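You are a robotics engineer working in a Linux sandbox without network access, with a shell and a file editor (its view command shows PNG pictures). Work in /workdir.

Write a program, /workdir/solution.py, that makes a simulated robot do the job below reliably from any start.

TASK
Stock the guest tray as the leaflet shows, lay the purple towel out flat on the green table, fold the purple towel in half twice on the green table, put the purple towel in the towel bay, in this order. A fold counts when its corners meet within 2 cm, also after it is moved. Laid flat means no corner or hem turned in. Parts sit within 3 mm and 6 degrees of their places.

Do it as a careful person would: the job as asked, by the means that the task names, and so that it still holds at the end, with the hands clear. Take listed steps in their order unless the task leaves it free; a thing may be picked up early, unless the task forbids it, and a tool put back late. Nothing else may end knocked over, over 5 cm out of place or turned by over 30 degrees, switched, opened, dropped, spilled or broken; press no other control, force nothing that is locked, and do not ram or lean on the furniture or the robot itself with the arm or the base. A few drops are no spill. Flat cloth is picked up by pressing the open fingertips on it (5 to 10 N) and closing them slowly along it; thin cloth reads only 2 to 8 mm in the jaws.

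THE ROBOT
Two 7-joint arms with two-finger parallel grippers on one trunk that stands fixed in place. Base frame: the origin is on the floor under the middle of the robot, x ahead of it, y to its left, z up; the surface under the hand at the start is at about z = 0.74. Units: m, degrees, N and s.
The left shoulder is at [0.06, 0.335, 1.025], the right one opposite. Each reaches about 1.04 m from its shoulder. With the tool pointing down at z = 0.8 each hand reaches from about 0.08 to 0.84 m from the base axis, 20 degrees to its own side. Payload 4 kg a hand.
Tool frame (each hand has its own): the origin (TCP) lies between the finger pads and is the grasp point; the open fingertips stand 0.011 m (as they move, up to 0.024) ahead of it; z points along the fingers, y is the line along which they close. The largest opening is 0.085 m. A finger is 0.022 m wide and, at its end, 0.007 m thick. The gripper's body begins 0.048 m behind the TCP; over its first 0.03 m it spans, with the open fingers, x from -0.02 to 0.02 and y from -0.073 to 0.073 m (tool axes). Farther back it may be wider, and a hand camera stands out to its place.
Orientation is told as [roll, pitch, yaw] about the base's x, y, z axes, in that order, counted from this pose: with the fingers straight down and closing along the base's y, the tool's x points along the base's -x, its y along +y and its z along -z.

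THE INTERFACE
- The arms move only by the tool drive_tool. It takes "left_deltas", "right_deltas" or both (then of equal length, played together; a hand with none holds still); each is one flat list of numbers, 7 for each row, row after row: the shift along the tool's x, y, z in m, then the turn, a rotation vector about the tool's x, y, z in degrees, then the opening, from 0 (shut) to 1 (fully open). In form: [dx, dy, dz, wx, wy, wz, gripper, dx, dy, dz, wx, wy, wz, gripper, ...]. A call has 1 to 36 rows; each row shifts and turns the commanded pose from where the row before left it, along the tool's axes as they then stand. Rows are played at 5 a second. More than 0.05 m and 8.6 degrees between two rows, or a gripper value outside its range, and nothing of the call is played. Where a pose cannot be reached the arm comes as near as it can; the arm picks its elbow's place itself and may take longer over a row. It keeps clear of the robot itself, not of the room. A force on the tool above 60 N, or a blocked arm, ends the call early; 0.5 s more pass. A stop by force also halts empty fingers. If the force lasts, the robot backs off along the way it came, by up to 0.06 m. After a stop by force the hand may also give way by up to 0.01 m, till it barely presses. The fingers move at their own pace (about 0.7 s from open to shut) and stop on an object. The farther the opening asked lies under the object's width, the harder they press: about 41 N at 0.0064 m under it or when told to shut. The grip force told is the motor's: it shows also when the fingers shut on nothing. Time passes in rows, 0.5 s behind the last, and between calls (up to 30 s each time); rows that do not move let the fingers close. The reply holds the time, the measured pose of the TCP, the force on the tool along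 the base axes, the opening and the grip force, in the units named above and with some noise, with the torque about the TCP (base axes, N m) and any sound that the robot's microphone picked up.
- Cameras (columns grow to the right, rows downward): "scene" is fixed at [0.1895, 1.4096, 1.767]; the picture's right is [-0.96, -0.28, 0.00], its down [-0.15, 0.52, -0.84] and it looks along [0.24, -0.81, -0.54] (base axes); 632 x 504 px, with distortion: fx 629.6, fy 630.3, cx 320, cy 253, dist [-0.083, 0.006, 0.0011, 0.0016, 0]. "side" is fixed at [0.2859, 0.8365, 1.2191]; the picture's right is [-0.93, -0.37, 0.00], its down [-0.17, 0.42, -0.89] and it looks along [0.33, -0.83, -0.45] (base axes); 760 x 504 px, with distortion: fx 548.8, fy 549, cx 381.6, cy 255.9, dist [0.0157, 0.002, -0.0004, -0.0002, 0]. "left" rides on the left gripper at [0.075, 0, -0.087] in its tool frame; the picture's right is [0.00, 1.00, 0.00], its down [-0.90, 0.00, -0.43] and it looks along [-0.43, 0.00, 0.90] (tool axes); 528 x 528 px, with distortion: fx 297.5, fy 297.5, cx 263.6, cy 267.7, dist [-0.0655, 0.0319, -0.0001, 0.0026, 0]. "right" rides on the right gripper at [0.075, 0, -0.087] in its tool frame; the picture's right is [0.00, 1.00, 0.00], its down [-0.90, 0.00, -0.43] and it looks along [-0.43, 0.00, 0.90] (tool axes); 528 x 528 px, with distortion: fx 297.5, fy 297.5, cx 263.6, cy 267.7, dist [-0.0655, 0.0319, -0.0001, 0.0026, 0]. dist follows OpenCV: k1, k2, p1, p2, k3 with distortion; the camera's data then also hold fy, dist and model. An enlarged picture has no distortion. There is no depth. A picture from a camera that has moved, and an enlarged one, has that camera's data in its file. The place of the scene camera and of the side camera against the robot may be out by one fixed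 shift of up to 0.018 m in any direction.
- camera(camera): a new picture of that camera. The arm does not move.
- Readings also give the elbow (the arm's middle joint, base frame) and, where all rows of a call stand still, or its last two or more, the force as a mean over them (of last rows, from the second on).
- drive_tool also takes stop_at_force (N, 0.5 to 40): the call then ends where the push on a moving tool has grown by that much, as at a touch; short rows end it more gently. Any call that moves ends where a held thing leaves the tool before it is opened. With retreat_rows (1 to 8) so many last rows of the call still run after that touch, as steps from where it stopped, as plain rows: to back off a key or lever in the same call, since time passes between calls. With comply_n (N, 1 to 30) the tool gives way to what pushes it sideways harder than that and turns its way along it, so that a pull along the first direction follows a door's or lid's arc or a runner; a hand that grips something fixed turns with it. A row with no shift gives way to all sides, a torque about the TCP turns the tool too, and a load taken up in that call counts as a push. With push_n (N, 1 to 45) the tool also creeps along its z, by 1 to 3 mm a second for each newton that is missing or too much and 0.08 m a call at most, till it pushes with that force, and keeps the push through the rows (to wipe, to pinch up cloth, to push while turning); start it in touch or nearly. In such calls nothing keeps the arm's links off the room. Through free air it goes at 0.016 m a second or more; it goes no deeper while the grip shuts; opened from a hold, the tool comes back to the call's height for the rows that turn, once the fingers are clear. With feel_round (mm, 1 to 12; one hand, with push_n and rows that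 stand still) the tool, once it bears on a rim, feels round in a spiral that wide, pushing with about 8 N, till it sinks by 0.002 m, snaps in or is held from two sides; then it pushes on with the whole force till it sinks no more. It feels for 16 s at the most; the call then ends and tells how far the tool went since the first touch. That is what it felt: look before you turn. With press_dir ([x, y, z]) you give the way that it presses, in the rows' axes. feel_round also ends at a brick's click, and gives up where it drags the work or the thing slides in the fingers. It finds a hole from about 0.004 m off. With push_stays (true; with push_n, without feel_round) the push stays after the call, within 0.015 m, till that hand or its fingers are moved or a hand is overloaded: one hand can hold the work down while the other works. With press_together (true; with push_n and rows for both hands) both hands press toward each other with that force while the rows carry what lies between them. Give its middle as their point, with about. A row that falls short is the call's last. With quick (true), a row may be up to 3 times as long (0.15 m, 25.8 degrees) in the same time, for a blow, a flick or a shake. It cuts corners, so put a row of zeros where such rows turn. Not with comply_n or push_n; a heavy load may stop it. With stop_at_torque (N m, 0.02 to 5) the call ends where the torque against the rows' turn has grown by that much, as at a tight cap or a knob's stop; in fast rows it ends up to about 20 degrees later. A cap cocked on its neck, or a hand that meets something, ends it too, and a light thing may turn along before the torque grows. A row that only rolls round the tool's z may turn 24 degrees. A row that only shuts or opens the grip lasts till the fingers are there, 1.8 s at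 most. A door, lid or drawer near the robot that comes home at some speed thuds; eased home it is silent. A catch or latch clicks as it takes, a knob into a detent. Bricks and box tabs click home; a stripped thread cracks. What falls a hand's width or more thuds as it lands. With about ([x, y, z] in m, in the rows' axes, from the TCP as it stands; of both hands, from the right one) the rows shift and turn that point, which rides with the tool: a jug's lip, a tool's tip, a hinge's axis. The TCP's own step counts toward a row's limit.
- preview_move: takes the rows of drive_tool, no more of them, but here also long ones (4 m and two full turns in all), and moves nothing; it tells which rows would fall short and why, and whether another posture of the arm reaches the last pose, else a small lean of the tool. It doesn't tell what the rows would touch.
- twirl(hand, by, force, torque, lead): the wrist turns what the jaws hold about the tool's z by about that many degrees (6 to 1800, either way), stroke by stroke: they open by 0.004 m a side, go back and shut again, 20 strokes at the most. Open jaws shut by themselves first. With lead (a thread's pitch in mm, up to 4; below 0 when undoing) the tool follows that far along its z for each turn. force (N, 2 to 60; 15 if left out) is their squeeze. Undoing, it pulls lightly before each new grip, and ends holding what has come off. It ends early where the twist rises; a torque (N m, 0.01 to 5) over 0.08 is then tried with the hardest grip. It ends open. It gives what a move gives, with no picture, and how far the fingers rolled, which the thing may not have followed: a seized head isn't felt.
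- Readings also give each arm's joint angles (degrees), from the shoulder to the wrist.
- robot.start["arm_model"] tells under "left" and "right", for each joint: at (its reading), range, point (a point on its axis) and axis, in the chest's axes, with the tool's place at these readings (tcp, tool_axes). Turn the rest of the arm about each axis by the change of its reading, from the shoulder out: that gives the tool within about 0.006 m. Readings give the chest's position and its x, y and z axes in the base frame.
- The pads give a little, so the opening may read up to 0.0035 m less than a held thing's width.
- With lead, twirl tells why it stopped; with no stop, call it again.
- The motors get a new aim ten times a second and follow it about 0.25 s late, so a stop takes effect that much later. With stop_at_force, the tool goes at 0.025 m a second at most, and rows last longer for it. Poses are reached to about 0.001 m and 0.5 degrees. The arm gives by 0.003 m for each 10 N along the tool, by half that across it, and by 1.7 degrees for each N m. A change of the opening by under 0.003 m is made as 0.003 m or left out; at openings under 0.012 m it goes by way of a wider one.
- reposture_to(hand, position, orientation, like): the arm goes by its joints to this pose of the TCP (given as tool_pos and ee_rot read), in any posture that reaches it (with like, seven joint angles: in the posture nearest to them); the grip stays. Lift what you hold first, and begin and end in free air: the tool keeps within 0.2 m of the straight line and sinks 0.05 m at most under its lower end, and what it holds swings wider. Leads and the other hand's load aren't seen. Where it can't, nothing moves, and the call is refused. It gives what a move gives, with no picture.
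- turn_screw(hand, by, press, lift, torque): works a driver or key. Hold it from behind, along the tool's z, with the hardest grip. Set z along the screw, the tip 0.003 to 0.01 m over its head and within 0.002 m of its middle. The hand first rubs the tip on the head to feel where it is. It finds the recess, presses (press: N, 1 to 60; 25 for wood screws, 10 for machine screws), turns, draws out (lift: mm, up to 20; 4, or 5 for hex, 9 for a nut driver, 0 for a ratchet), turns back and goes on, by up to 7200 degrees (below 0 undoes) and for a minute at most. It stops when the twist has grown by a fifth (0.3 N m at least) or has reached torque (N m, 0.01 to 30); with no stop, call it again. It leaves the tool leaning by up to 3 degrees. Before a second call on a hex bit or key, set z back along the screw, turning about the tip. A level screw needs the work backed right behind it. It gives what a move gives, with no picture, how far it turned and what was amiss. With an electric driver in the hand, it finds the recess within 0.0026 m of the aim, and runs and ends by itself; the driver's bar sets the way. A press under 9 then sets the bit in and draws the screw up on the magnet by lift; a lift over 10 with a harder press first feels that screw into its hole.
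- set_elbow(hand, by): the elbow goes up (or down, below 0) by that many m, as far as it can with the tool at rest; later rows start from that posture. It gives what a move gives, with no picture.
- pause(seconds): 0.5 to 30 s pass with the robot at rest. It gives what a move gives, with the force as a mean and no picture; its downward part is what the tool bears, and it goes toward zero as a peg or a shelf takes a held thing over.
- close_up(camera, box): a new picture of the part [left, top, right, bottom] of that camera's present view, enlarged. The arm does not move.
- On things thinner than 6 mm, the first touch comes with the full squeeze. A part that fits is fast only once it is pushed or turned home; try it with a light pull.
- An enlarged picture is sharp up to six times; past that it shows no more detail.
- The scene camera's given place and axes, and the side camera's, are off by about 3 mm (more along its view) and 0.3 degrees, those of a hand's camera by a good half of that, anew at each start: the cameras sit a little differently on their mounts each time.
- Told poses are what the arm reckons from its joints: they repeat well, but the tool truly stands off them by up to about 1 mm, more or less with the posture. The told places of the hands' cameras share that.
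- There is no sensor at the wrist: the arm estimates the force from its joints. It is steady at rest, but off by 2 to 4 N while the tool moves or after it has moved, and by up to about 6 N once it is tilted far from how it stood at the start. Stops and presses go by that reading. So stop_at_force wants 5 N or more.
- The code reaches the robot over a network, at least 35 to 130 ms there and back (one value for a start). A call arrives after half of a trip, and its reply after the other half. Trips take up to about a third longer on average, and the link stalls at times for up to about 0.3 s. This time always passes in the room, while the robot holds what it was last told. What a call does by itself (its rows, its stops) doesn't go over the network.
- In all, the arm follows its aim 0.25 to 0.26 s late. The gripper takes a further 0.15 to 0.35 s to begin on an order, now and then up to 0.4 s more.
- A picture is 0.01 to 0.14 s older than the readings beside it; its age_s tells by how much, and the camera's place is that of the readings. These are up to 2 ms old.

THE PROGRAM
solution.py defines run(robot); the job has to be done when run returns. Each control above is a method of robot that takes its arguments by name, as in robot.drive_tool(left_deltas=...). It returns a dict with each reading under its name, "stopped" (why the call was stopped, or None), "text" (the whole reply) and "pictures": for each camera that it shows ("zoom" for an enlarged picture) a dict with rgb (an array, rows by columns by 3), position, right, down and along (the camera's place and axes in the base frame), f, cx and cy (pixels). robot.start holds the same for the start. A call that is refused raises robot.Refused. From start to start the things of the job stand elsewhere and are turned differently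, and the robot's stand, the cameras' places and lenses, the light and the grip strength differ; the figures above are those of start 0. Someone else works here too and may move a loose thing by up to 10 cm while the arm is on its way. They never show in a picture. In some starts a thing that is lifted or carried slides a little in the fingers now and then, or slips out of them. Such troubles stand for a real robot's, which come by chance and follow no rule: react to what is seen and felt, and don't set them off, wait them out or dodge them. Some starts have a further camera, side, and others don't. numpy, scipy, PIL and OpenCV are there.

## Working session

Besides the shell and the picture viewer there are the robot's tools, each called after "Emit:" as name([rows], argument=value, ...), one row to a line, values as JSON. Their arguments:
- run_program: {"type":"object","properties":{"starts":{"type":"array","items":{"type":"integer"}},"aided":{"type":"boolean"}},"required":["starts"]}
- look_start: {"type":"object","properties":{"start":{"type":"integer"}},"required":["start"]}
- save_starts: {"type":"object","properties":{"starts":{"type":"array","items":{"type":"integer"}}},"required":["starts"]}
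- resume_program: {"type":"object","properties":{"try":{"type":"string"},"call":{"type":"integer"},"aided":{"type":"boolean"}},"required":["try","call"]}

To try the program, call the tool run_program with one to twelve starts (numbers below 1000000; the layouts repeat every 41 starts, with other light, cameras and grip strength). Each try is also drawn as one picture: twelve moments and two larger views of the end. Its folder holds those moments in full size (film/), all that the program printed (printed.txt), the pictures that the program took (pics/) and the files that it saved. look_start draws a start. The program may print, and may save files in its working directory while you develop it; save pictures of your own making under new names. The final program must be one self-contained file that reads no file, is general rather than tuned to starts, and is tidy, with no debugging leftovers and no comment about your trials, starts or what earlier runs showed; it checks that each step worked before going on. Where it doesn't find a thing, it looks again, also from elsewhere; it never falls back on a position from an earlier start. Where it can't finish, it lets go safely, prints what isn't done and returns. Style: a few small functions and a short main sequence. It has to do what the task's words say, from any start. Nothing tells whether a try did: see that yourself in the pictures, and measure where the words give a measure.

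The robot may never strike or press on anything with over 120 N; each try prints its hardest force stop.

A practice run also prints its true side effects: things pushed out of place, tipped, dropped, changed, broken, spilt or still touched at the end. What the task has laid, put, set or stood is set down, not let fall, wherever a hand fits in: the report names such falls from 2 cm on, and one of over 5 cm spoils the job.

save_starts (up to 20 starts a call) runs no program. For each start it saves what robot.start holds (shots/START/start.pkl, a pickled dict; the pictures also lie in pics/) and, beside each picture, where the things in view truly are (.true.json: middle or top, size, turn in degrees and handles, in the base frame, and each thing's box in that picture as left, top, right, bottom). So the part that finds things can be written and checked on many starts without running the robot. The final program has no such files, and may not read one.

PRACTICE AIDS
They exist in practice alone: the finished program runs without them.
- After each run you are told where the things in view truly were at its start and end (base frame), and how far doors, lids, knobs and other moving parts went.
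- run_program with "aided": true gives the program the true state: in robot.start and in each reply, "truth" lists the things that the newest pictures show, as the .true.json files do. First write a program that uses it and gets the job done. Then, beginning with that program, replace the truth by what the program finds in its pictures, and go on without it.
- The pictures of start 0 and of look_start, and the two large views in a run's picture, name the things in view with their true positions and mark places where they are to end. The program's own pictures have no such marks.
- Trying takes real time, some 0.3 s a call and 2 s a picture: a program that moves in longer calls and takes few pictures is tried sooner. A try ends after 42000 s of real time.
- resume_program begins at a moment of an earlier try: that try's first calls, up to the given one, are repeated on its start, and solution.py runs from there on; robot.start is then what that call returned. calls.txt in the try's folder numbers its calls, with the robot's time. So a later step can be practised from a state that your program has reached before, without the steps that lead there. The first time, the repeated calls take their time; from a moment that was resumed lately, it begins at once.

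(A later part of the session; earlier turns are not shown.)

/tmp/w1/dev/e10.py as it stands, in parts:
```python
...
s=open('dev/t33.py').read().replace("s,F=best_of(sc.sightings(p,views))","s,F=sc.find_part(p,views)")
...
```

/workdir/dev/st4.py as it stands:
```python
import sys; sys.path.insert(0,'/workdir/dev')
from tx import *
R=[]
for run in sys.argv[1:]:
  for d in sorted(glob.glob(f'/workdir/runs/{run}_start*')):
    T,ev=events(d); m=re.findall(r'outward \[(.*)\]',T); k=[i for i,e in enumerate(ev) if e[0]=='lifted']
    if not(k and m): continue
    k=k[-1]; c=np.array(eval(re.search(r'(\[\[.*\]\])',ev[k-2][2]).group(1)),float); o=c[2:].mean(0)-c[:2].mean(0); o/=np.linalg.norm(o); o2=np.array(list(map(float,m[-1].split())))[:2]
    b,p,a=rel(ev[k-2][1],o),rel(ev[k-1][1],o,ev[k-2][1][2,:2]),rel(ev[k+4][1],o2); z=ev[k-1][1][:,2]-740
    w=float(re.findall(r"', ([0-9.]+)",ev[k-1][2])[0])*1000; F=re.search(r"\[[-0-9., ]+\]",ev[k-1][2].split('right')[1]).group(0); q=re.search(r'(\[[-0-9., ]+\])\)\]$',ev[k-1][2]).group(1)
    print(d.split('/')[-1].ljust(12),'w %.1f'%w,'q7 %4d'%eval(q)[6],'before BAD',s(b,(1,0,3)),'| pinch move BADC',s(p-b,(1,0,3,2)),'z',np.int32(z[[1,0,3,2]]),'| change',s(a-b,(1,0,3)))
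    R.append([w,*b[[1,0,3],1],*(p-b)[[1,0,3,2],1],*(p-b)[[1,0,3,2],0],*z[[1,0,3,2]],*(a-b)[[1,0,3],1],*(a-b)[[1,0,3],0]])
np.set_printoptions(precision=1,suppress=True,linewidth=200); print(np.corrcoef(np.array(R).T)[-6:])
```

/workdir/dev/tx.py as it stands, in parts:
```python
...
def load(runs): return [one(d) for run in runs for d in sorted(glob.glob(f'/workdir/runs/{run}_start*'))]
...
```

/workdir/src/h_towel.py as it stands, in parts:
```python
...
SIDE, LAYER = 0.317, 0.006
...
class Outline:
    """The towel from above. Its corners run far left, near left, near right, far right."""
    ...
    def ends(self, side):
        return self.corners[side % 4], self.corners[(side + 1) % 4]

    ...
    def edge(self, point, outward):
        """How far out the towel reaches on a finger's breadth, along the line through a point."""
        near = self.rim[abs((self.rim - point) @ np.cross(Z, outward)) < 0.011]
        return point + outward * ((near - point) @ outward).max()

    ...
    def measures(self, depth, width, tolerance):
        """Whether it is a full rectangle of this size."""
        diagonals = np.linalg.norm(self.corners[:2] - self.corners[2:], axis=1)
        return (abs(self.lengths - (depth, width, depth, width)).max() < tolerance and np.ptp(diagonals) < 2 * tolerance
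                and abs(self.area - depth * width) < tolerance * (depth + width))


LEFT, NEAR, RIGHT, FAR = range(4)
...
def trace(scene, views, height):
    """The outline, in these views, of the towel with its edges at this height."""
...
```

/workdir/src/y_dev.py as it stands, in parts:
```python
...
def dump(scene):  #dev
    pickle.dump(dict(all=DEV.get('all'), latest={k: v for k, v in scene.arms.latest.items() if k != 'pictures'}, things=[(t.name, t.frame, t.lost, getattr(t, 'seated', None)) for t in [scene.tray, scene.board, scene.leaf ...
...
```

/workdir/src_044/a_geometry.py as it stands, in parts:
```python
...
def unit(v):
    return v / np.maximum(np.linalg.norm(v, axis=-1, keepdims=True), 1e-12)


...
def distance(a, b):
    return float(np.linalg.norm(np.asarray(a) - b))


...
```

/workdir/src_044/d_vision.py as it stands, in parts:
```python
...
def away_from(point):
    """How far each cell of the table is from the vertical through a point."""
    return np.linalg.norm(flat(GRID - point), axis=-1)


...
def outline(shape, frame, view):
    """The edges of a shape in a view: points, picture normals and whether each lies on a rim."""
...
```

```bash
cd /workdir && cat dev/lib.py | head -60; cat dev/fl.py; ls runs | sed 's/_start.*//' | sort | uniq -c | tail -20; ls runs/047_start19; df -h . | tail -1
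```

```text
import sys,glob,types
sys.path.insert(0,'/workdir/dev')
from common import load,truth,sheet,label
import pickle, time
exec(''.join(open(f).read() for f in sorted(glob.glob('/workdir/src/*.py'))))
np.set_printoptions(precision=4,suppress=True,linewidth=200)
def draw(view,items,scale=2,crop=None,im=None):
    im=cv2.resize(np.uint8(np.clip(view.rgb,0,1)*255),None,fx=scale,fy=scale,interpolation=cv2.INTER_CUBIC)
    for shape,frame in items:
        p,n,r=outline(shape,frame,view)
        for (u,v),s in zip(view.project(p),view.sees(p)):
            if abs(u)<2000 and abs(v)<2000: cv2.circle(im,(int(round((u+.5)*scale-.5)),int(round((v+.5)*scale-.5))),1 if scale>2 else 0,(255,0,0) if s else (0,0,255),-1)
    if crop is not None:
        c,h=crop; u,v=(view.project(c)*scale).astype(int); h=int(h*scale)
        im=cv2.copyMakeBorder(im,h,h,h,h,cv2.BORDER_CONSTANT); u=np.clip(u,0,im.shape[1]-2*h); v=np.clip(v,0,im.shape[0]-2*h); im=im[v:v+2*h,u:u+2*h]
    return im
def balance(v,g=None):
    g=np.float32((0.6,0.75,0.66)/v.table_colour()) if g is None else g
    v.rgb=v.rgb*g; return g
def show(T): 
    return '%s yaw %.2f tilt %.2f'%(np.round(T[:3,3]*1000,2),heading(T[:3,0]),angle_between(T[:3,2],Z))
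def toolof(d,h): return pose(d[h+'_tool_pos'],Rotation.from_euler('xyz',d[h+'_ee_rot'],degrees=True).as_matrix()@DOWN)
def survey_views(s,run='013'):
    P=pickle.load(open(f'runs/{run}_start{s}/survey.pkl','rb')); d=load(s); V={}
    for h in('left','right'):
        shots=[(d['pictures'][h],toolof(d,h),JAWS)]+[(p,p['tool'],p['width']) for p in P if p['hand']==h]
        m=camera_mount(shots); g=(0.6,0.75,0.66)/np.median([View(*x,m).table_colour() for x in shots],0)
        V[h]=[View(*x,m,g) for x in shots]; V[h+'m']=m
    return V
NAMES={'green rinsing cup':CUP,'green cup lid':LID,'toothbrush box':BOX,'white soap dish':DISH,'yellow soap bar':SOAP,'shampoo bottle':BLUE_BOTTLE,'body wash bottle':PINK_BOTTLE,'guest tray':TRAY,'leaflet':LEAFLET}
class FakeRobot:
    class Refused(Exception): pass
def loadscene(f):
    d=pickle.load(open(f,'rb')); r=FakeRobot(); r.start=d['latest']; sc=Scene(Arms(r))
    for t,(n,F,lost,seated) in zip([sc.tray,sc.board,sc.leaflet,*sc.parts],d['things']):
        t.frame,t.lost=F,lost
        if seated is not None: t.seated=seated
    sc.holders=[Thing('holder',HOLDER,F) for F in d['holders']]
    N=GRID.shape[0]*GRID.shape[1]; sc.table,sc.bare,sc.towel=[np.unpackbits(m)[:N].reshape(GRID.shape[:2])>0 for m in d['maps']]
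    sc.mounts={h:d['mounts'][h.name] for h in sc.arms.hands}; sc.balances={h:d['balances'][h.name] for h in sc.arms.hands}
    return sc
import json
def run_view(d,sc,f):
    """View from a run's saved picture; f = basename like 041_left"""
    h=f.split('_')[1]; hand=getattr(sc.arms,h); s=int(d.rstrip('/').split('start')[-1])
    def cam(p): return pose(p['position'],np.array([p['right'],p['down'],p['along']]).T)
    p=json.load(open(f'{d}/pics/{f}.json')); p['rgb']=cv2.imread(f'{d}/pics/{f}.png')[...,::-1].copy()
    p0=json.load(open(f'{d}/pics/000_{h}.json'))
    s0=load(s); rel=inverse(cam(s0['pictures'][h]))@toolof(s0,h)
    return View(p,cam(p)@rel,JAWS,sc.mounts[hand],sc.balances[hand])
# fold log: absolute motion of corners through the folds
import sys,re,glob,numpy as np
for d in sorted(glob.glob(f'/workdir/runs/{sys.argv[1]}_start*')):
    L=open(d+'/log.txt').read().split('\n'); ev=[]
    for a,b in zip(L,L[1:]):
        m=re.search(r'TOWEL (\w+)',a)
        if m and 'true' in b: ev.append((m.group(1),np.array(eval(re.search(r'true (\[\[.*\]\])',b).group(1))),re.findall(r"'(?:left|right)', ([0-9.]+)",a)))
    print('#',d.split('/')[-1])
    for i,e in enumerate(ev):
        if e[0]=='turned' and i+1<len(ev):
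            c0=ev[i-2][1]; two=len(ev[i-1][2])==2; right=(c0[2]-c0[1])*[1,1,0]; right=right/np.linalg.norm(right); ax=np.array([np.cross(right,[0,0,1]),right,[0,0,1]]).T
            f=lambda q:str(np.int32(np.round(q)).tolist()).replace(' ','')
            if two: print(' f1 w',ev[i-1][2],'B,C onward: pinch',f(((ev[i-1][1]-c0)@ax)[1:3,0]),'turn',f(((e[1]-c0)@ax)[1:3,0]),'rel',f(((ev[i+1][1]-c0)@ax)[1:3,0]),'| A-B0,D-C0 held',f((e[1][[0,3]]-c0[1:3])@ax[:,:2]),'end',f((ev[i+1][1][[0,3]]-c0[1:3])@ax[:,:2]))
            else: print(' f2 w',ev[i-1][2],'pinch AB',f((ev[i-1][1]-c0)[:2]@ax),'held-C0',f((e[1]-c0[2])@ax),'end-C0',f((ev[i+1][1]-c0[2])@ax[:,:2]))
    # pairwise spreads before and after the stow, in the packet's axes
    for name in ('look','stowed'):
        e=[x for x in ev if x[0]==name][-1:]
        if e:
            c=e[0][1]; D=np.linalg.norm(c[:,None,:2]-c[None,:,:2],axis=-1); print(' ',name,'AB CD AD BC AC BD',np.int32(np.round([D[0,1],D[2,3],D[0,3],D[1,2],D[0,2],D[1,3]])).tolist(),'z',(c[:,2]-740).tolist(),end='')
    print(''.join('\n  '+l[:200] for l in L if 'stopped' in l or 'Trouble' in l))
      1 028
      1 029
      1 030
      1 031
      1 032
      7 033
      7 034
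      7 035
      7 036
      7 037
      1 038
      1 039
      7 040
      7 041
      7 042
      7 043
      7 044
      7 045
      7 046
      7 047
calls.txt
film
film.png
log.txt
pics
printed.txt
s014.pkl
solution.py
t017_look.jpg
t020_pinched.jpg
t026_look.jpg
t029_pinched.jpg
t036_look.jpg
t039_pinched.jpg
t046_look.jpg
t049_pinched.jpg
t056_look.jpg
t060_pinched.jpg
t062_turned.jpg
t070_look.jpg
t075_pinched.jpg
t077_turned.jpg
t087_look.jpg
t092_pinched.jpg
t096_in.jpg
t100_stowed.jpg
w017.pkl
w026.pkl
w036.pkl
w046.pkl
w056.pkl
w070.pkl
w087.pkl
w100.pkl
/dev/vda        252G   11G   72G  13% /
```

```bash
cd /workdir && cat src/d_vision.py | head -150; cat src/z_main.py
```

```text
# ---------------------------------------------------------------- pictures

CAMERA_MOUNT, CAMERA_AXIS = np.array([0.075, 0, -0.087]), np.array([-0.43, 0, 0.9])
FAINT_EDGE = 0.005
SURE, LIKELY = 0.74, 0.42  # match scores
by_score = itemgetter(0)
CELL = 0.004
GRID = np.array([[(x, y, TABLE) for y in np.arange(-0.92, 0.8, CELL)] for x in np.arange(0.16, 1.08, CELL)])


class View:
    """An undistorted picture from a hand camera, with a mask of where the gripper is not."""

    def __init__(self, picture, tool, width, mount, balance=1):
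        lens = np.array([[picture['f'], 0, picture['cx']], [0, picture.get('fy', picture['f']), picture['cy']], [0, 0, 1]])
        self.rgb = cv2.undistort(np.float32(picture['rgb'][..., :3] / 255 * balance), lens, np.array(picture.get('dist', [0.0] * 5)))
        self.position = place(tool, mount)
        self.matrix = lens @ np.array([picture['right'], picture['down'], picture['along']])
        self.free = np.ones(self.rgb.shape[:2], np.uint8)
        for block in hand_blocks(width)[:10]:
            corners = np.array(list(itertools.product(*block.T)))
            self.fill(self.free, place(tool, corners), 0)
        self.free = cv2.erode(self.free, np.ones((5, 5), np.uint8), borderValue=0)

    def depth(self, points):
        return (points - self.position) @ self.matrix[2]

    def project(self, points):
        scaled = (points - self.position) @ self.matrix.T
        return scaled[..., :2] / np.maximum(scaled[..., 2:], 0.004)

    def pixels_per_metre(self, point):
        return np.linalg.norm(np.cross(self.matrix[0], self.matrix[2])) / max(self.depth(point), 0.05)

    def on_level(self, pixels, height):
        """Where the rays through these pixels meet a level plane."""
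        rays = np.insert(np.asarray(pixels, float), 2, 1, axis=-1) @ np.linalg.inv(self.matrix).T
        return self.position + rays * (height - self.position[2]) / np.minimum(rays[..., 2:], -1e-3)

    def fill(self, image, points, value):
        cv2.fillConvexPoly(image, cv2.convexHull(np.int32(np.round(self.project(points)))), value)

    def sees(self, points):
        return sample(self.free, self.project(points), cv2.INTER_NEAREST) > 0

    def without(self, things):
        """The same view with the outlines of these things masked out."""
        view = copy.copy(self)
        view.free = self.free.copy()
        for thing in things:
            for solid in thing.shape.solids:
                grown = solid + 0.002 * unit(solid - solid.mean(0))
                self.fill(view.free, place(thing.frame, grown), 0)
        view.edges = self.edges * view.free
        return view

    def table_colour(self):
        pixels = np.argwhere(self.free[::6, ::6])[:, ::-1] * 6
        x, y, _ = self.on_level(pixels, TABLE).T
        colours = self.rgb[pixels[:, 1], pixels[:, 0]][(x > 0.3) & (x < 0.85) & (abs(y) < 0.65)]
        greenness = np.log(colours[:, 1] / (np.maximum(colours[:, 0], colours[:, 2]) + 0.02) + 0.02)
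        return np.median(colours[greenness > np.percentile(greenness, 65)], axis=0)

    def coloured(self, colour):
        """The mask of the pixels within a colour range."""
        (low, high), saturation, value = colour
        hue, s, v = np.moveaxis(self.hsv, -1, 0)
        return np.float32(((hue - low) % 360 <= high - low) & (s >= saturation[0]) & (s <= saturation[1])
                          & (v >= value[0]) & (v <= value[1])) * self.free

    @cached_property
    def hsv(self):
        return cv2.cvtColor(cv2.GaussianBlur(self.rgb, (0, 0), 1.0), cv2.COLOR_RGB2HSV)

    @cached_property
    def tones(self):
        """Brightness and two colour differences; the colours weigh more, as shadows lack them."""
        mix = np.float32([[0.33, 0.34, 0.33], [1.5, -1.5, 0], [0.75, 0.75, -1.5]])
        return cv2.GaussianBlur(np.sqrt(self.rgb + 0.02) @ mix.T, (0, 0), 0.7)

    @cached_property
    def edges(self):
        """How much each pixel looks like an edge, for eight directions of its normal."""
        across, down = (cv2.Sobel(self.tones, cv2.CV_32F, *order, scale=1 / 8) for order in ((1, 0), (0, 1)))
        total = (across ** 2 + down ** 2).sum(-1)
        maps = []
        for angle in np.float32(np.arange(8) * np.pi / 8):
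            power = ((across * np.cos(angle) + down * np.sin(angle)) ** 2).sum(-1)
            maps.append(cv2.GaussianBlur((power / (total + FAINT_EDGE ** 2)) ** 2, (0, 0), 0.8) * self.free)
        return np.array(maps)


def sample(image, pixels, method=cv2.INTER_LINEAR):
    grid = np.float32(pixels).reshape(-1, pixels.shape[-2] if pixels.ndim > 2 else 1, 2)
    return cv2.remap(image, grid, None, method).reshape(pixels.shape[:-1] + image.shape[2:])


def on_grid(image, points):
    """The values of a map of the table under these points."""
    return sample(np.float32(image), (points - GRID[0, 0])[..., 1::-1] / CELL)


def away_from(point):
    """How far each cell of the table is from the vertical through a point."""
    return np.linalg.norm(flat(GRID - point), axis=-1)


def along_loop(view, corners):
    """Points on a closed line, evenly spaced in and around the picture, and its outward normals there."""
    sides = np.roll(corners, -1, axis=0) - corners
    pieces = 1 + int(abs(sides).max() / 0.02)
    corners = np.vstack([*(corners[:, None] + sides[:, None] * np.arange(pieces)[:, None] / pieces), corners[0]])
    pixels = view.project(corners)
    near = np.clip(pixels, -150, np.array(view.free.shape[::-1]) + 150)
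    run = np.concatenate([[0], np.cumsum(np.linalg.norm(np.diff(near, axis=0), axis=1) + 1e-6)])
    count = int(np.clip(run[-1] / 3, 8, 200))
    side, part = np.divmod(np.interp((np.arange(count) + 0.5) * run[-1] / count, run, np.arange(len(run))), 1)
    side, sense = np.int32(side), np.sign(cv2.contourArea(np.float32(pixels), True))
    return corners[side] + part[:, None] * np.diff(corners, axis=0)[side], unit(np.diff(pixels, axis=0)[side, ::-1] * (sense, -sense))


def outline(shape, frame, view):
    """The edges of a shape in a view: points, picture normals and whether each lies on a rim."""
    found, covers = [], []
    for solid in sorted((place(frame, solid) for solid in shape.solids), key=lambda s: distance(s.mean(0), view.position)):
        pixels = np.float32(view.project(solid))
        hull = cv2.convexHull(pixels, returnPoints=False)[:, 0]
        points, normals = along_loop(view, solid[hull])
        shown = np.array([all(cv2.pointPolygonTest(cover, tuple(pixel), True) < -1 for cover in covers)
                          for pixel in view.project(points)])
        found.append((points[shown], normals[shown], np.zeros(shown.sum(), bool)))
        covers.append(pixels[hull])
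    if unit(view.position - place(frame, 2 * shape.middle)) @ frame[:3, 2] > 0.15:
        for rim in shape.rims:
            points, normals = along_loop(view, place(frame, rim))
            found.append((points, normals, np.ones(len(points), bool)))
    return [np.concatenate(column) for column in zip(*found)]


def nearest_edges(view, pixels, normals, on_rim, reach):
    """How far along each normal the picture's edge lies, in pixels, and how clear it is (0 to 1)."""
    steps = np.arange(-reach - 1, reach + 1.1, 0.5)
    lines = pixels[:, None] + normals[:, None] * steps[:, None]
    sideways = normals[:, None, ::-1] * (1, -1)
    profile = sum(sample(view.tones, lines + sideways * side) for side in (-1, 0, 1)) / 3
    slope = profile[:, 2:] - profile[:, :-2]
    strength = np.where(on_rim[:, None], np.maximum(slope[..., 0], 0), np.linalg.norm(slope, axis=-1))
    before, here, after, steps = strength[:, :-2], strength[:, 1:-1], strength[:, 2:], steps[2:-2]
    clarity = here / (here + 3 * FAINT_EDGE) * (here >= before) * (here > after)


# ---------------------------------------------------------------- the job

def free_hand(scene, hand):
    """Set down whatever the hand holds, and draw the open jaws back."""
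    with suppress(Trouble):
        hand.resume()
        hand.arrive()
    for _ in range(2):
        if hand.holds() and isinstance(hand.load, Part):
            with suppress(Trouble):
                put_aside(scene, hand)
                hand.play()
    if hand.holds():
        hand.shift(Z * (TABLE - hand.aim[2, 3]), stride=0.004).play(stop_at_force=6)
    if hand.load:
        hand.load.frame, hand.load.lost, hand.load.fell_at = None, True, hand.aim[:3, 3]
        hand.load = None
    if hand.aim[2, 3] < 1:
        hand.grip(max(hand.reading('width') + PUT_ROOM, 0.025))
        hand.go(within_reach(hand, backed(hand.aim, 0.05)), stride=0.02).play()


def free_hands(scene):
    for hand in scene.arms.hands:
        with suppress(Trouble):
            free_hand(scene, hand)


def persist(scene, attempts, step, *arguments):
    """Do a step; after trouble, free the hands, look at everything afresh and try again."""
    for attempt in range(attempts):
        try:
            if attempt:
                free_hands(scene)
                scene.survey(scene.tour())
                dump(scene)  #dev
            return step(scene, *arguments)
        except (Trouble, ValueError) as trouble:
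            note('Trouble:', repr(trouble) if isinstance(trouble, Trouble) else traceback.format_exc())  #dev
            print(f'Trouble: {trouble}')
    raise Trouble('too many attempts')


def run(robot):
    scene = Scene(Arms(robot))
    watch(scene)  #dev
    steps = [(f'seat the {part.name}', 12, stock, part) for part in scene.parts]
    steps += [('lay the towel flat and fold it', 4, fold_toward), ('fold the towel again', 4, fold_across),
              ('put the towel in the bay', 4, stow)]
    if DEV['only']: steps = [step for step in steps if any(word in step[0] for word in DEV['only'])]  #dev
    steps = [(step[0], min(step[1], DEV['attempts']), *step[2:]) for step in steps]  #dev
    try:
        scene.settle_in()
        dump(scene)  #dev
        while steps:
            persist(scene, *steps[0][1:])
            steps.pop(0)
    except (Trouble, ValueError) as trouble:
        print(f'Stopped ({trouble}). Not done: ' + '; '.join(step[0] for step in steps))
    free_hands(scene)
    for hand in scene.arms.hands:
        with suppress(Trouble):
            park(scene, hand)
    note('end')  #dev
```

```bash
cd /workdir && cat > dev/t60.py <<'E'
from lib import *
import re
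class SV(View):
    def __init__(s,rgb,pos,mat,free):
        s.rgb=np.float32(rgb)/200; s.position=pos; s.matrix=mat; s.free=np.unpackbits(free)[:rgb.shape[0]*rgb.shape[1]].reshape(rgb.shape[:2])
class SC: pass
def outl(f,h):
    d=pickle.load(open(f,'rb')); V=[SV(*v) for v in d['views']]
    sc=SC(); sc.towel=away_from(d['towel'])<0.02
    return trace(sc,V,h),np.array(d['true']),V
if __name__=='__main__':
    out=[]
    for d in sorted(glob.glob('/workdir/runs/04[0-9]_start*')):
        ws=sorted(glob.glob(d+'/w*.pkl')); prev=None
        for f in ws:
            t=pickle.load(open(f,'rb'))['true']
            if not t: prev=None; continue
            t=np.array(t)
            if prev and distance(t[0],t[1])<0.05 and distance(t[1],t[2])>0.25:
                try:
                    o1,t1,_=outl(prev,LAYER); o2,t2,_=outl(f,2*LAYER); o3,_,_=outl(f,LAYER)
                    if o1.measures(SIDE,SIDE,0.018): out.append((d.split('/')[-1],(o1.corners,o1.area,o1.rim),t1,(o2.corners,o2.area,o2.rim),t2,(o3.corners,o3.area,o3.rim)))
                except Exception as e: print(f,e)
            prev=f
    pickle.dump(out,open('/tmp/strips.pkl','wb')); print(len(out))
E
cd dev && time python3 t60.py
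```

```text
40
real	0m12.704s
user	0m11.643s
sys	0m1.361s
```

```bash
cd /workdir && cat > dev/t61.py <<'E'
from lib import *
D=pickle.load(open('/tmp/strips.pkl','rb')); R=[]
for n,o1,t1,o2,t2,o3 in D:
    o1,o2,o3=Outline(*o1),Outline(*o2),Outline(*o3)
    L,Rr=o1.ends(NEAR); out=unit(L-Rr); on=np.cross(Z,out); ax=np.array([on,-out]).T  # near, right
    A,B,C,Dd=t2@ax; hl,hr=np.array([L,Rr])@ax; ul,ur=np.array(o2.ends(NEAR))@ax
    e=lambda o,p,w:o.edge(p,w)@ax
    r=[A-B,Dd-C,hl-B,hr-C,ul-B,ur-C,[e(o3,L-on*0.022,out)[1]-B[1],e(o3,Rr-on*0.022,-out)[1]-C[1]],[e(o3,L-on*0.06,out)[1]-B[1],e(o3,Rr-on*0.06,-out)[1]-C[1]],[e(o3,L-out*0.025,on)[0]-B[0],e(o3,Rr+out*0.025,on)[0]-C[0]]]
    R.append(np.array(r)*1000)
    print(n.replace('_start','_').ljust(7),' | '.join('%3d %3d'%tuple(np.round(x)) for x in R[-1]),np.int32(o1.lengths*1000),np.int32(o2.lengths*1000)[[0,2]])
print('        A-B       D-C      hemL-B    hemR-C    uniL-B    uniR-C    side22 LR  side60 LR  near LR')
R=np.array(R); print(' '*7,' | '.join('%3.0f %3.0f'%tuple(x) for x in R.mean(0))); print(' '*7,' | '.join('%3.1f %3.1f'%tuple(x) for x in R.std(0)))
E
cd dev && python3 t61.py
```

```text
040_28    5   9 |   2   4 |   4   3 |   0   3 |   7  11 |   8   5 |   0  10 |   3  10 |   8   6 [315 314 315 309] [158 159]
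040_30    4   9 |  -3   5 |   3   1 |  -1   4 |   8  13 |   1   8 |   0  11 |   3  13 |  10   0 [314 316 316 316] [156 157]
040_31   -6  18 |  -3   3 |   1   4 |  -2   3 |  -3   0 |   0   4 |   0   8 |   2   9 |  -4   1 [315 309 311 307] [157 154]
040_33    8   9 |  -4   8 |   2  -2 |  -2   0 |   9  12 |   0   8 |   0  12 |   5  13 |  11   2 [315 316 314 313] [158 157]
040_34    2   6 |   3   1 |   2  -1 |   2  -3 |   7   3 |   5   1 |  -1   5 |   2   7 |   6   4 [316 309 318 316] [160 159]
040_35   -2  10 |  -3   5 |   0   1 |  -1   3 |   1  10 |   2   8 |  -2  12 |   1  12 |   3   2 [314 315 317 319] [155 156]
040_40    3  14 |  -4   3 |   1   3 |  -2   2 |   3  17 |   0   6 |  -1   8 |   2   8 |   4   2 [314 310 313 311] [156 153]
041_1    -2  13 |  -2   1 |  -1   6 |  -2   0 |   3   4 |  -2   3 |  -1   7 |   0   7 |   2  -1 [309 309 317 317] [156 157]
041_12    4   9 |  -4   6 |   0  -4 |   0   2 |   5  11 |   1   9 |  -3  12 |   1  12 |   7   3 [312 319 316 317] [157 153]
041_14    2  16 | -11   4 |   2   7 |  -4   3 |   5  20 |  -2  -5 |  -1  10 |   2  10 |   5   0 [314 305 312 310] [159 154]
041_16    3  11 |  -2   3 |   2   3 |  -1   2 |   4  15 |   2   4 |   2   8 |   8   9 |   6   2 [314 309 313 310] [159 156]
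041_17   -1   8 |  -2   3 |   0  -2 |   0  -2 |   5   4 |   1   3 |   1   6 |   4   7 |   4   1 [314 314 317 315] [159 156]
041_6    -1   9 |  -2   3 |   3  -1 |   1  -1 |   2   8 |   3   3 |  -2   5 |   2   7 |   4   3 [314 315 317 316] [155 155]
041_9    -3   8 |   7  -3 |  -4  -3 |   4  -4 |   2  -1 |  10  -1 |  -2   2 |   1   4 |   1   8 [308 314 319 318] [158 161]
042_18   -5  14 |  -4   0 |   0   1 |  -1   1 |   2   0 |  -1   2 |  -3   5 |  -2   5 |   2   1 [318 315 316 316] [154 155]
042_19    0   6 |   4  -5 |  -5   1 |   3  -2 |   3   8 |   8  -4 |  -5   0 |  -1   1 |   5   7 [306 310 318 319] [155 161]
042_21   -4  14 |   3  -1 |   2   4 |   3  -1 |  -1  -2 |   9   0 |   0   2 |   4   6 |   0   7 [315 303 316 312] [155 158]
042_23    8  15 |   2  -3 |   7   4 |   3  -4 |  10  18 |   6  -3 |   1   0 |   2   1 |  12   5 [316 309 318 313] [158 159]
042_25    5  15 |  -8   4 |   3   2 |  -3   2 |   8  18 |  -2   6 |   1   8 |   5  10 |  10  -1 [314 309 314 310] [159 155]
045_0     3  10 |   3   4 |   2   0 |   4  -1 |   6  12 |  10   4 |   0   7 |   5   7 |   7   8 [312 311 317 306] [158 159]
045_2     0   6 |   5  -4 |   0  -4 |   2  -2 |   5   0 |   9  -4 |  -2   1 |   3   4 |   4   7 [311 313 316 314] [159 159]
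045_32   -1   8 |   1  -4 |   1  -3 |   2  -2 |   2   5 |   4  -2 |  -4   1 |   2   4 |   4   4 [314 315 318 317] [155 158]
045_38    1  10 |   3  -4 |   2  -2 |   0  -1 |   5  11 |   7  -1 |  -1   2 |   2   5 |   6   5 [316 315 316 319] [157 159]
045_4     3   8 |   4   1 |   2   1 |   1   1 |   6  12 |   9   2 |   0   7 |   4   8 |   7   8 [315 311 315 309] [159 159]
045_5     5  13 |  -3   4 |   3   0 |   1   0 |   8  17 |   2   6 |   0   7 |   2   7 |   9   3 [315 311 315 308] [160 154]
045_8     8  12 |   3   4 |   8   4 |   2   2 |   9  14 |   8   6 |  -1   7 |   0   7 |  11   6 [319 314 317 313] [158 159]
046_1    -1  14 |  -2  -6 |   2   1 |   1  -1 |  -1   7 |  -1  -2 |  -1   2 |   0   3 |   3   0 [317 313 319 319] [153 157]
046_12   -4  10 |   4  -5 |  -1  -5 |   5   0 |  -2   5 |   9  -1 |  -4   3 |   1   5 |   1   8 [311 317 316 320] [153 158]
046_14    1  20 |  -9  -3 |   2   8 |  -1   4 |  -1   1 |   0   1 |   0   5 |   4   6 |   5   1 [316 308 314 309] [152 153]
046_19   -1  19 |  -2  -9 |  -4   1 |   1  -1 |  -1   4 |   1  -3 |  -4  -1 |  -1  -2 |   3   3 [306 310 317 319] [151 156]
046_21   -3  12 |   2  -6 |  -1  -3 |   2  -3 |   1  -1 |   4  -3 |  -3  -1 |  -2   0 |   1   5 [315 315 317 312] [157 156]
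046_6     0   8 |   1  -4 |  -5   0 |   1   0 |   4   8 |   4  -3 |  -6   0 |  -3   1 |   4   4 [307 310 317 315] [157 155]
046_9     3  14 |   5 -11 |   1  -3 |   1  -3 |   6  15 |   7  -5 |  -1  -1 |   5   1 |   7   8 [314 314 317 320] [158 160]
047_1     0  10 |  -5  -7 |   0   0 |   1  -2 |   2  11 |  -2  -3 |   0   0 |   3   1 |   5   0 [315 315 317 318] [157 158]
047_12   -3   8 |   5  -5 |   1  -3 |   3   0 |   2   8 |   9  -2 |  -2   3 |   1   4 |   4   8 [312 318 316 318] [155 158]
047_14   -3  11 |  -6  -2 |   2   5 |   0   3 |   3   2 |  -1   1 |   0   5 |   3   7 |   2   0 [316 309 314 310] [156 151]
047_19   12  20 |   4 -10 |   0  -1 |   4  -5 |  17  21 |   9  -6 |  -1  -2 |   4   1 |  16   8 [314 312 318 317] [165 161]
047_21  -18   6 |   0  -2 |  11  10 |  -1   2 |  -2   1 |   6  -1 |   0   4 |   3   8 |  -1   4 [317 307 313 309] [154 158]
047_6    -1   7 |   0  -6 |   0  -4 |   1  -2 |   4   0 |   3  -5 |  -3  -2 |   1   1 |   2   4 [314 314 317 318] [159 157]
047_9    13  19 |  -5 -11 |   2  -1 |   0  -2 |  11  22 |  -1  -3 |  -1   0 |   3   1 |  12   1 [316 314 319 320] [158 158]
        A-B       D-C      hemL-B    hemR-C    uniL-B    uniR-C    side22 LR  side60 LR  near LR
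          1  11 |  -1  -1 |   1   1 |   1  -0 |   4   9 |   4   1 |  -1   5 |   2   6 |   5   4
        5.3 4.0 | 4.2 5.0 | 2.9 3.5 | 2.1 2.3 | 4.1 6.8 | 4.0 4.2 | 1.7 4.1 | 2.1 3.8 | 4.0 3.0
```

```bash
cd /workdir && cat > dev/tz.py <<'E'
from tx import *
R=[r for r in load(sys.argv[1:]) if 'fold' in r and 'bay' in r]
for r in R:
    d=r['bay']-r['fold']; print(r['name'].ljust(7),'table',s(r['fold']),'| change',s(d),'| zs',np.int32(r['z']).tolist(),np.int32(r['zb']).tolist(),r['var'])
E
cd dev; python3 tz.py 045 046 047; python3 st4.py 2>&1 | tail -32 | cut -c1-150
```

```text
045_0   table   8,  7  -2, -2   5,  5 | change   3,-14   9,-18   3,-10 | zs [13, 30, 3, 8] [19, 53, 3, 8] {inset=.028, offset=.035}
045_2   table   4,  4  -3,-11   6, -4 | change  -7, -3  -2, -9 -12,  3 | zs [15, 30, 3, 10] [15, 26, 3, 9] {inset=.028, height=.04}
045_32  table   3,  3  -2, -8   3, -3 | change -14, 15  -6, 12 -11, 19 | zs [13, 22, 3, 8] [12, 20, 3, 6] {inset=.05, height=.04}
045_38  table   6, -1  -5, -6   7, -4 | change  -4,  3   3,  3  -6, 13 | zs [14, 23, 3, 9] [14, 23, 3, 9] {inset=.05, tilt=-25, height=.025}
045_4   table   9, 10  -3,  0   6,  1 | change   6,-26   8,-24   1,-19 | zs [13, 29, 3, 8] [10, 29, 3, 7] {inset=.028, tilt=-25, height=.025}
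045_5   table   5, -3 -10, -7   0,  4 | change  -6,  2  -4,  1  -4,  7 | zs [14, 31, 3, 11] [14, 32, 3, 6] {inset=.028, offset=.035}
045_8   table   7,  4  -5,  2   5,  4 | change  -3, 13   1, 10  -2, 14 | zs [14, 23, 3, 8] [10, 19, 3, 3] {inset=.05, offset=.035}
046_1   table   1,  7  -5,  4  -1, -6 | change  -4,  7  -1, 11  -2,  6 | zs [12, 24, 3, 9] [7, 23, 3, 12] {inset=.056, shut=.02}
046_12  table   6,  6   6, -2   7, -5 | change  -8, 21  -3, 23  -9, 31 | zs [11, 22, 3, 8] [13, 29, 3, 7] {inset=.064, shut=.027, height=.012, open=.082}
046_14  table   1,  6   0,  3  -7, -2 | change  -1, 10   5,  7   4,  4 | zs [13, 20, 3, 9] [8, 18, 3, 8] {inset=.064, height=.012, open=.082}
046_19  table  14,  0  13, -1   1, -9 | change  -5, 11   3,  5   0,  9 | zs [11, 25, 3, 9] [9, 21, 3, 8] {inset=.064, shut=.02, bite=.066}
046_21  table   9, -6   5, -7   5, -6 | change -11, 23  -7, 30  -4, 16 | zs [13, 25, 3, 8] [4, 23, 3, 5] {inset=.064, shut=.023, open=.082}
046_6   table   4,  9   3, -7   5, -4 | change   1, -9   6, -3   7, -9 | zs [10, 23, 3, 8] [7, 25, 3, 8] {inset=.056, shut=.02, height=.012, open=.082}
046_9   table  13, -7   5,-14   7,-11 | change   9,  1  18, -5  10,  7 | zs [13, 26, 3, 8] [25, 43, 3, 22] {inset=.056, shut=.027}
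047_1   table   3,  4  -5,  1  -2, -7 | change  -6,  0  -1,  0  -4, -5 | zs [12, 25, 3, 9] [8, 20, 3, 8] {tilt=-25, height=.025}
047_12  table   7,  9   2, -5   8, -4 | change  -6,  4  -4, 11  -2, -4 | zs [11, 23, 3, 8] [8, 20, 3, 8] {tilt=-25, height=.018, open=.07}
047_14  table  -3, 18  -5, 13  -2, -1 | change  -2,  2   0,  4  -2, 11 | zs [9, 20, 3, 9] [7, 19, 3, 6] {bite=.06}
047_19  table   4, 20  -5, 19   5, -9 | change  -7, -2  -3, -3  -5, -8 | zs [4, 19, 3, 10] [3, 15, 3, 12] {bite=.06, tilt=-25, height=.025}
047_21  table -25, 19 -16, 10   0, -1 | change   3, -8   2, -4   9,  0 | zs [10, 23, 3, 19] [11, 21, 3, 11] {bite=.066, height=.012, open=.07}
047_6   table   1,  5  -3, -3   2, -5 | change  -8,  6  -2,  7  -5, 14 | zs [11, 20, 3, 9] [13, 21, 3, 7] {tilt=-25, height=.025, open=.082}
047_9   table   7,  4  -5,  3  -1,-12 | change  -2,  3  -2,  4   0, 11 | zs [10, 24, 3, 9] [13, 21, 3, 9] {height=.012, open=.082}
numpy/lib/_function_base_impl.py:571: RuntimeWarning: M
  avg = a.mean(axis, **keepdims_kw)
numpy/_core/_methods.py:136: RuntimeWarning: invalid va
  ret = um.true_divide(
numpy/lib/_function_base_impl.py:3057: RuntimeWarning: 
  c = cov(x, y, rowvar, dtype=dtype)
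numpy/lib/_function_base_impl.py:2914: RuntimeWarning: 
  c *= np.true_divide(1, fact)
numpy/lib/_function_base_impl.py:2914: RuntimeWarning: 
  c *= np.true_divide(1, fact)
Traceback (most recent call last):
  File "/workdir/dev/st4.py", line 13, in <module>
    np.set_printoptions(precision=1,suppress=True,linewidth=200); print(np.corrcoef(np.array(R).T)[-6:])
                                                                        ~~~~~~~~~~~~~~~~~~~~~~~~~~^^^^^
IndexError: invalid index to scalar variable.
```

```bash
cd /workdir && cat > dev/t62.py <<'E'
from lib import *
D=pickle.load(open('/tmp/strips.pkl','rb')); R=[]
def near_corners(outline, hem):
    outward = unit(hem[0] - hem[1]); onward = np.cross(Z, outward); res=[]
    for corner, side in zip(hem, (outward, -outward)):
        overhang = (outline.edge(corner - 0.025 * side, onward) - corner) @ onward
        res.append(outline.edge(corner - 0.022 * onward, side) + onward * (0.022 + min(overhang, overhang / 2)))
    return res
for n,o1,t1,o2,t2,o3 in D:
    if n<'046': continue
    o1,o2,o3=Outline(*o1),Outline(*o2),Outline(*o3)
    L,Rr=o1.ends(NEAR); out=unit(L-Rr); on=np.cross(Z,out); ax=np.array([on,-out]).T  # near, right
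    A,B,C,Dd=t2@ax; hl,hr=np.array([L,Rr])@ax; l,r=np.array(near_corners(o2,(L,Rr)))@ax
    gap=max(np.linalg.norm(o2.rim-c,axis=1).min() for c in (L,Rr))
    r=[A-B,Dd-C,hl-(A+B)/2,hr-(C+Dd)/2,l-(A+B)/2,r-(C+Dd)/2,l-B,r-C,[(hl-(A+B)/2-hr+(C+Dd)/2)[0],(hl-B+hr-(C+Dd)/2)[1]],[(l-(A+B)/2-r+(C+Dd)/2)[0],(l-B+r-(C+Dd)/2)[1]],[gap,0]]
    R.append(np.array(r)*1000)
    print(n.replace('_start','_').ljust(7),' | '.join('%3d %3d'%tuple(np.round(x)) for x in R[-1]))
print('        A-B       D-C      hemL-AB   hemR-CD   newL-AB   newR-CD   newL-B   newR-C   aim old   aim new')
R=np.array(R); print(' '*7,' | '.join('%3.0f %3.0f'%tuple(x) for x in R.mean(0))); print(' '*7,' | '.join('%3.1f %3.1f'%tuple(x) for x in R.std(0)))
E
cd dev && python3 t62.py; python3 tx.py 045 046 | cut -c1-100
```

```text
046_1    -1  14 |  -2  -6 |   3  -6 |   2   2 |   3  -7 |   0   4 |   2   0 |  -1   1 |   1   3 |   3   5 |   6   0
046_12   -4  10 |   4  -5 |   1 -10 |   2   2 |   1  -7 |   4   4 |  -1  -2 |   6   2 |  -2  -2 |  -2   3 |   7   0
046_14    1  20 |  -9  -3 |   2  -2 |   3   6 |   2  -9 |   4   5 |   2   1 |  -1   3 |  -1  14 |  -2   6 |   6   0
046_19   -1  19 |  -2  -9 |  -4  -9 |   2   4 |  -1 -12 |   2   2 |  -1  -3 |   1  -2 |  -6   4 |  -2   0 |   5   0
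046_21   -3  12 |   2  -6 |   1  -9 |   2   0 |   1  -7 |   2   1 |  -1  -1 |   3  -2 |  -1  -3 |  -1   0 |   6   0
046_6     0   8 |   1  -4 |  -5  -4 |   1   2 |  -1  -9 |   2   0 |  -1  -5 |   2  -2 |  -6   2 |  -3  -5 |   3   0
046_9     3  14 |   5 -11 |  -1 -10 |  -1   3 |   2  -6 |   1   4 |   3   1 |   3  -2 |   1   0 |   1   5 |   6   0
047_1     0  10 |  -5  -7 |   0  -5 |   4   2 |   2  -4 |   0   3 |   2   1 |  -2  -1 |  -3   2 |   1   4 |   5   0
047_12   -3   8 |   5  -5 |   3  -7 |   0   3 |   4  -5 |   2   5 |   2  -1 |   5   2 |   2  -1 |   1   4 |   7   0
047_14   -3  11 |  -6  -2 |   3  -1 |   3   4 |   3  -5 |   2   4 |   1   1 |  -1   4 |   0   9 |   1   5 |   6   0
047_19   12  20 |   4 -10 |  -6 -11 |   2   0 |   1  -9 |   4   1 |   7   1 |   6  -3 |  -8  -1 |  -3   2 |   6   0
047_21  -18   6 |   0  -2 |  19   6 |  -1   3 |   6  -1 |   1   4 |  -2   2 |   1   3 |  21  13 |   5   6 |  13   0
047_6    -1   7 |   0  -6 |   1  -7 |   1   1 |   1  -6 |   2   0 |   1  -2 |   2  -3 |   0  -3 |  -1  -2 |   7   0
047_9    13  19 |  -5 -11 |  -4 -11 |   3   3 |   0  -9 |   2   4 |   7   0 |   0  -2 |  -7   2 |  -2   4 |   7   0
        A-B       D-C      hemL-AB   hemR-CD   newL-AB   newR-CD   newL-B   newR-C   aim old   aim new
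         -0  13 |  -1  -6 |   1  -6 |   2   3 |   2  -7 |   2   3 |   1  -0 |   2  -0 |  -1   3 |  -0   3 |   6   0
        7.0 4.8 | 4.4 2.9 | 5.9 4.7 | 1.5 1.5 | 1.8 2.7 | 1.2 1.6 | 2.7 1.9 | 2.5 2.4 | 6.7 5.2 | 2.4 3.1 | 2.1 0.0
045_0   d1 T0 r1  AB,DC   3, 10   3,  4 | aim   0,  2 | ABD   8,  7  -2, -2   5,  5 zB 30 [13 13] | 
045_2   d2 T0 l1  AB,DC   0,  6   5, -4 | aim   0, -2 | ABD   4,  4  -3,-11   6, -4 zB 30 [16 16] | 
045_32  d2 T0 r1  AB,DC  -1,  8   1, -4 | aim  -1, -2 | ABD   3,  3  -2, -8   3, -3 zB 22 [12 12] | 
045_38  d2 T0 r1  AB,DC   1, 10   3, -4 | aim  -4,  0 | ABD   6, -1  -5, -6   7, -4 zB 23 [12 12] | 
045_4   d1 T0 l1  AB,DC   3,  8   4,  1 | aim  -1,  5 | ABD   9, 10  -3,  0   6,  1 zB 29 [15 15] | 
045_5   d1 T0 l1  AB,DC   5, 13  -3,  4 | aim  -4,  5 | ABD   5, -3 -10, -7   0,  4 zB 31 [15 15] | 
045_8   d1 T0 l1  AB,DC   8, 12   3,  4 | aim  -8,  9 | ABD   7,  4  -5,  2   5,  4 zB 23 [12 12] | 
046_1   d2 T0 l1  AB,DC  -1, 14  -2, -6 | aim  -2,  7 | ABD   1,  7  -5,  4  -1, -6 zB 24 [13 13] | 
046_12  d2 T0 r1  AB,DC  -4, 10   4, -5 | aim   5,  3 | ABD   6,  6   6, -2   7, -5 zB 22 [11 11] | 
046_14  d1 T0 l1  AB,DC   1, 20  -9, -3 | aim  -4, 18 | ABD   1,  6   0,  3  -7, -2 zB 20 [12 12] | 
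046_19  d2 T0 l1  AB,DC  -1, 19  -2, -9 | aim   6,  6 | ABD  14,  0  13, -1   1, -9 zB 25 [15 15] | 
046_21  d2 T0 l1  AB,DC  -3, 12   2, -6 | aim   3,  1 | ABD   9, -6   5, -7   5, -6 zB 25 [ 8 10] | 
046_6   d2 T0 l1  AB,DC   0,  8   1, -4 | aim   0,  2 | ABD   4,  9   3, -7   5, -4 zB 23 [16 16] | 
046_9   d2 T0 l1  AB,DC   3, 14   5,-11 | aim   0,  1 | ABD  13, -7   5,-14   7,-11 zB 26 [14 14] | 
```

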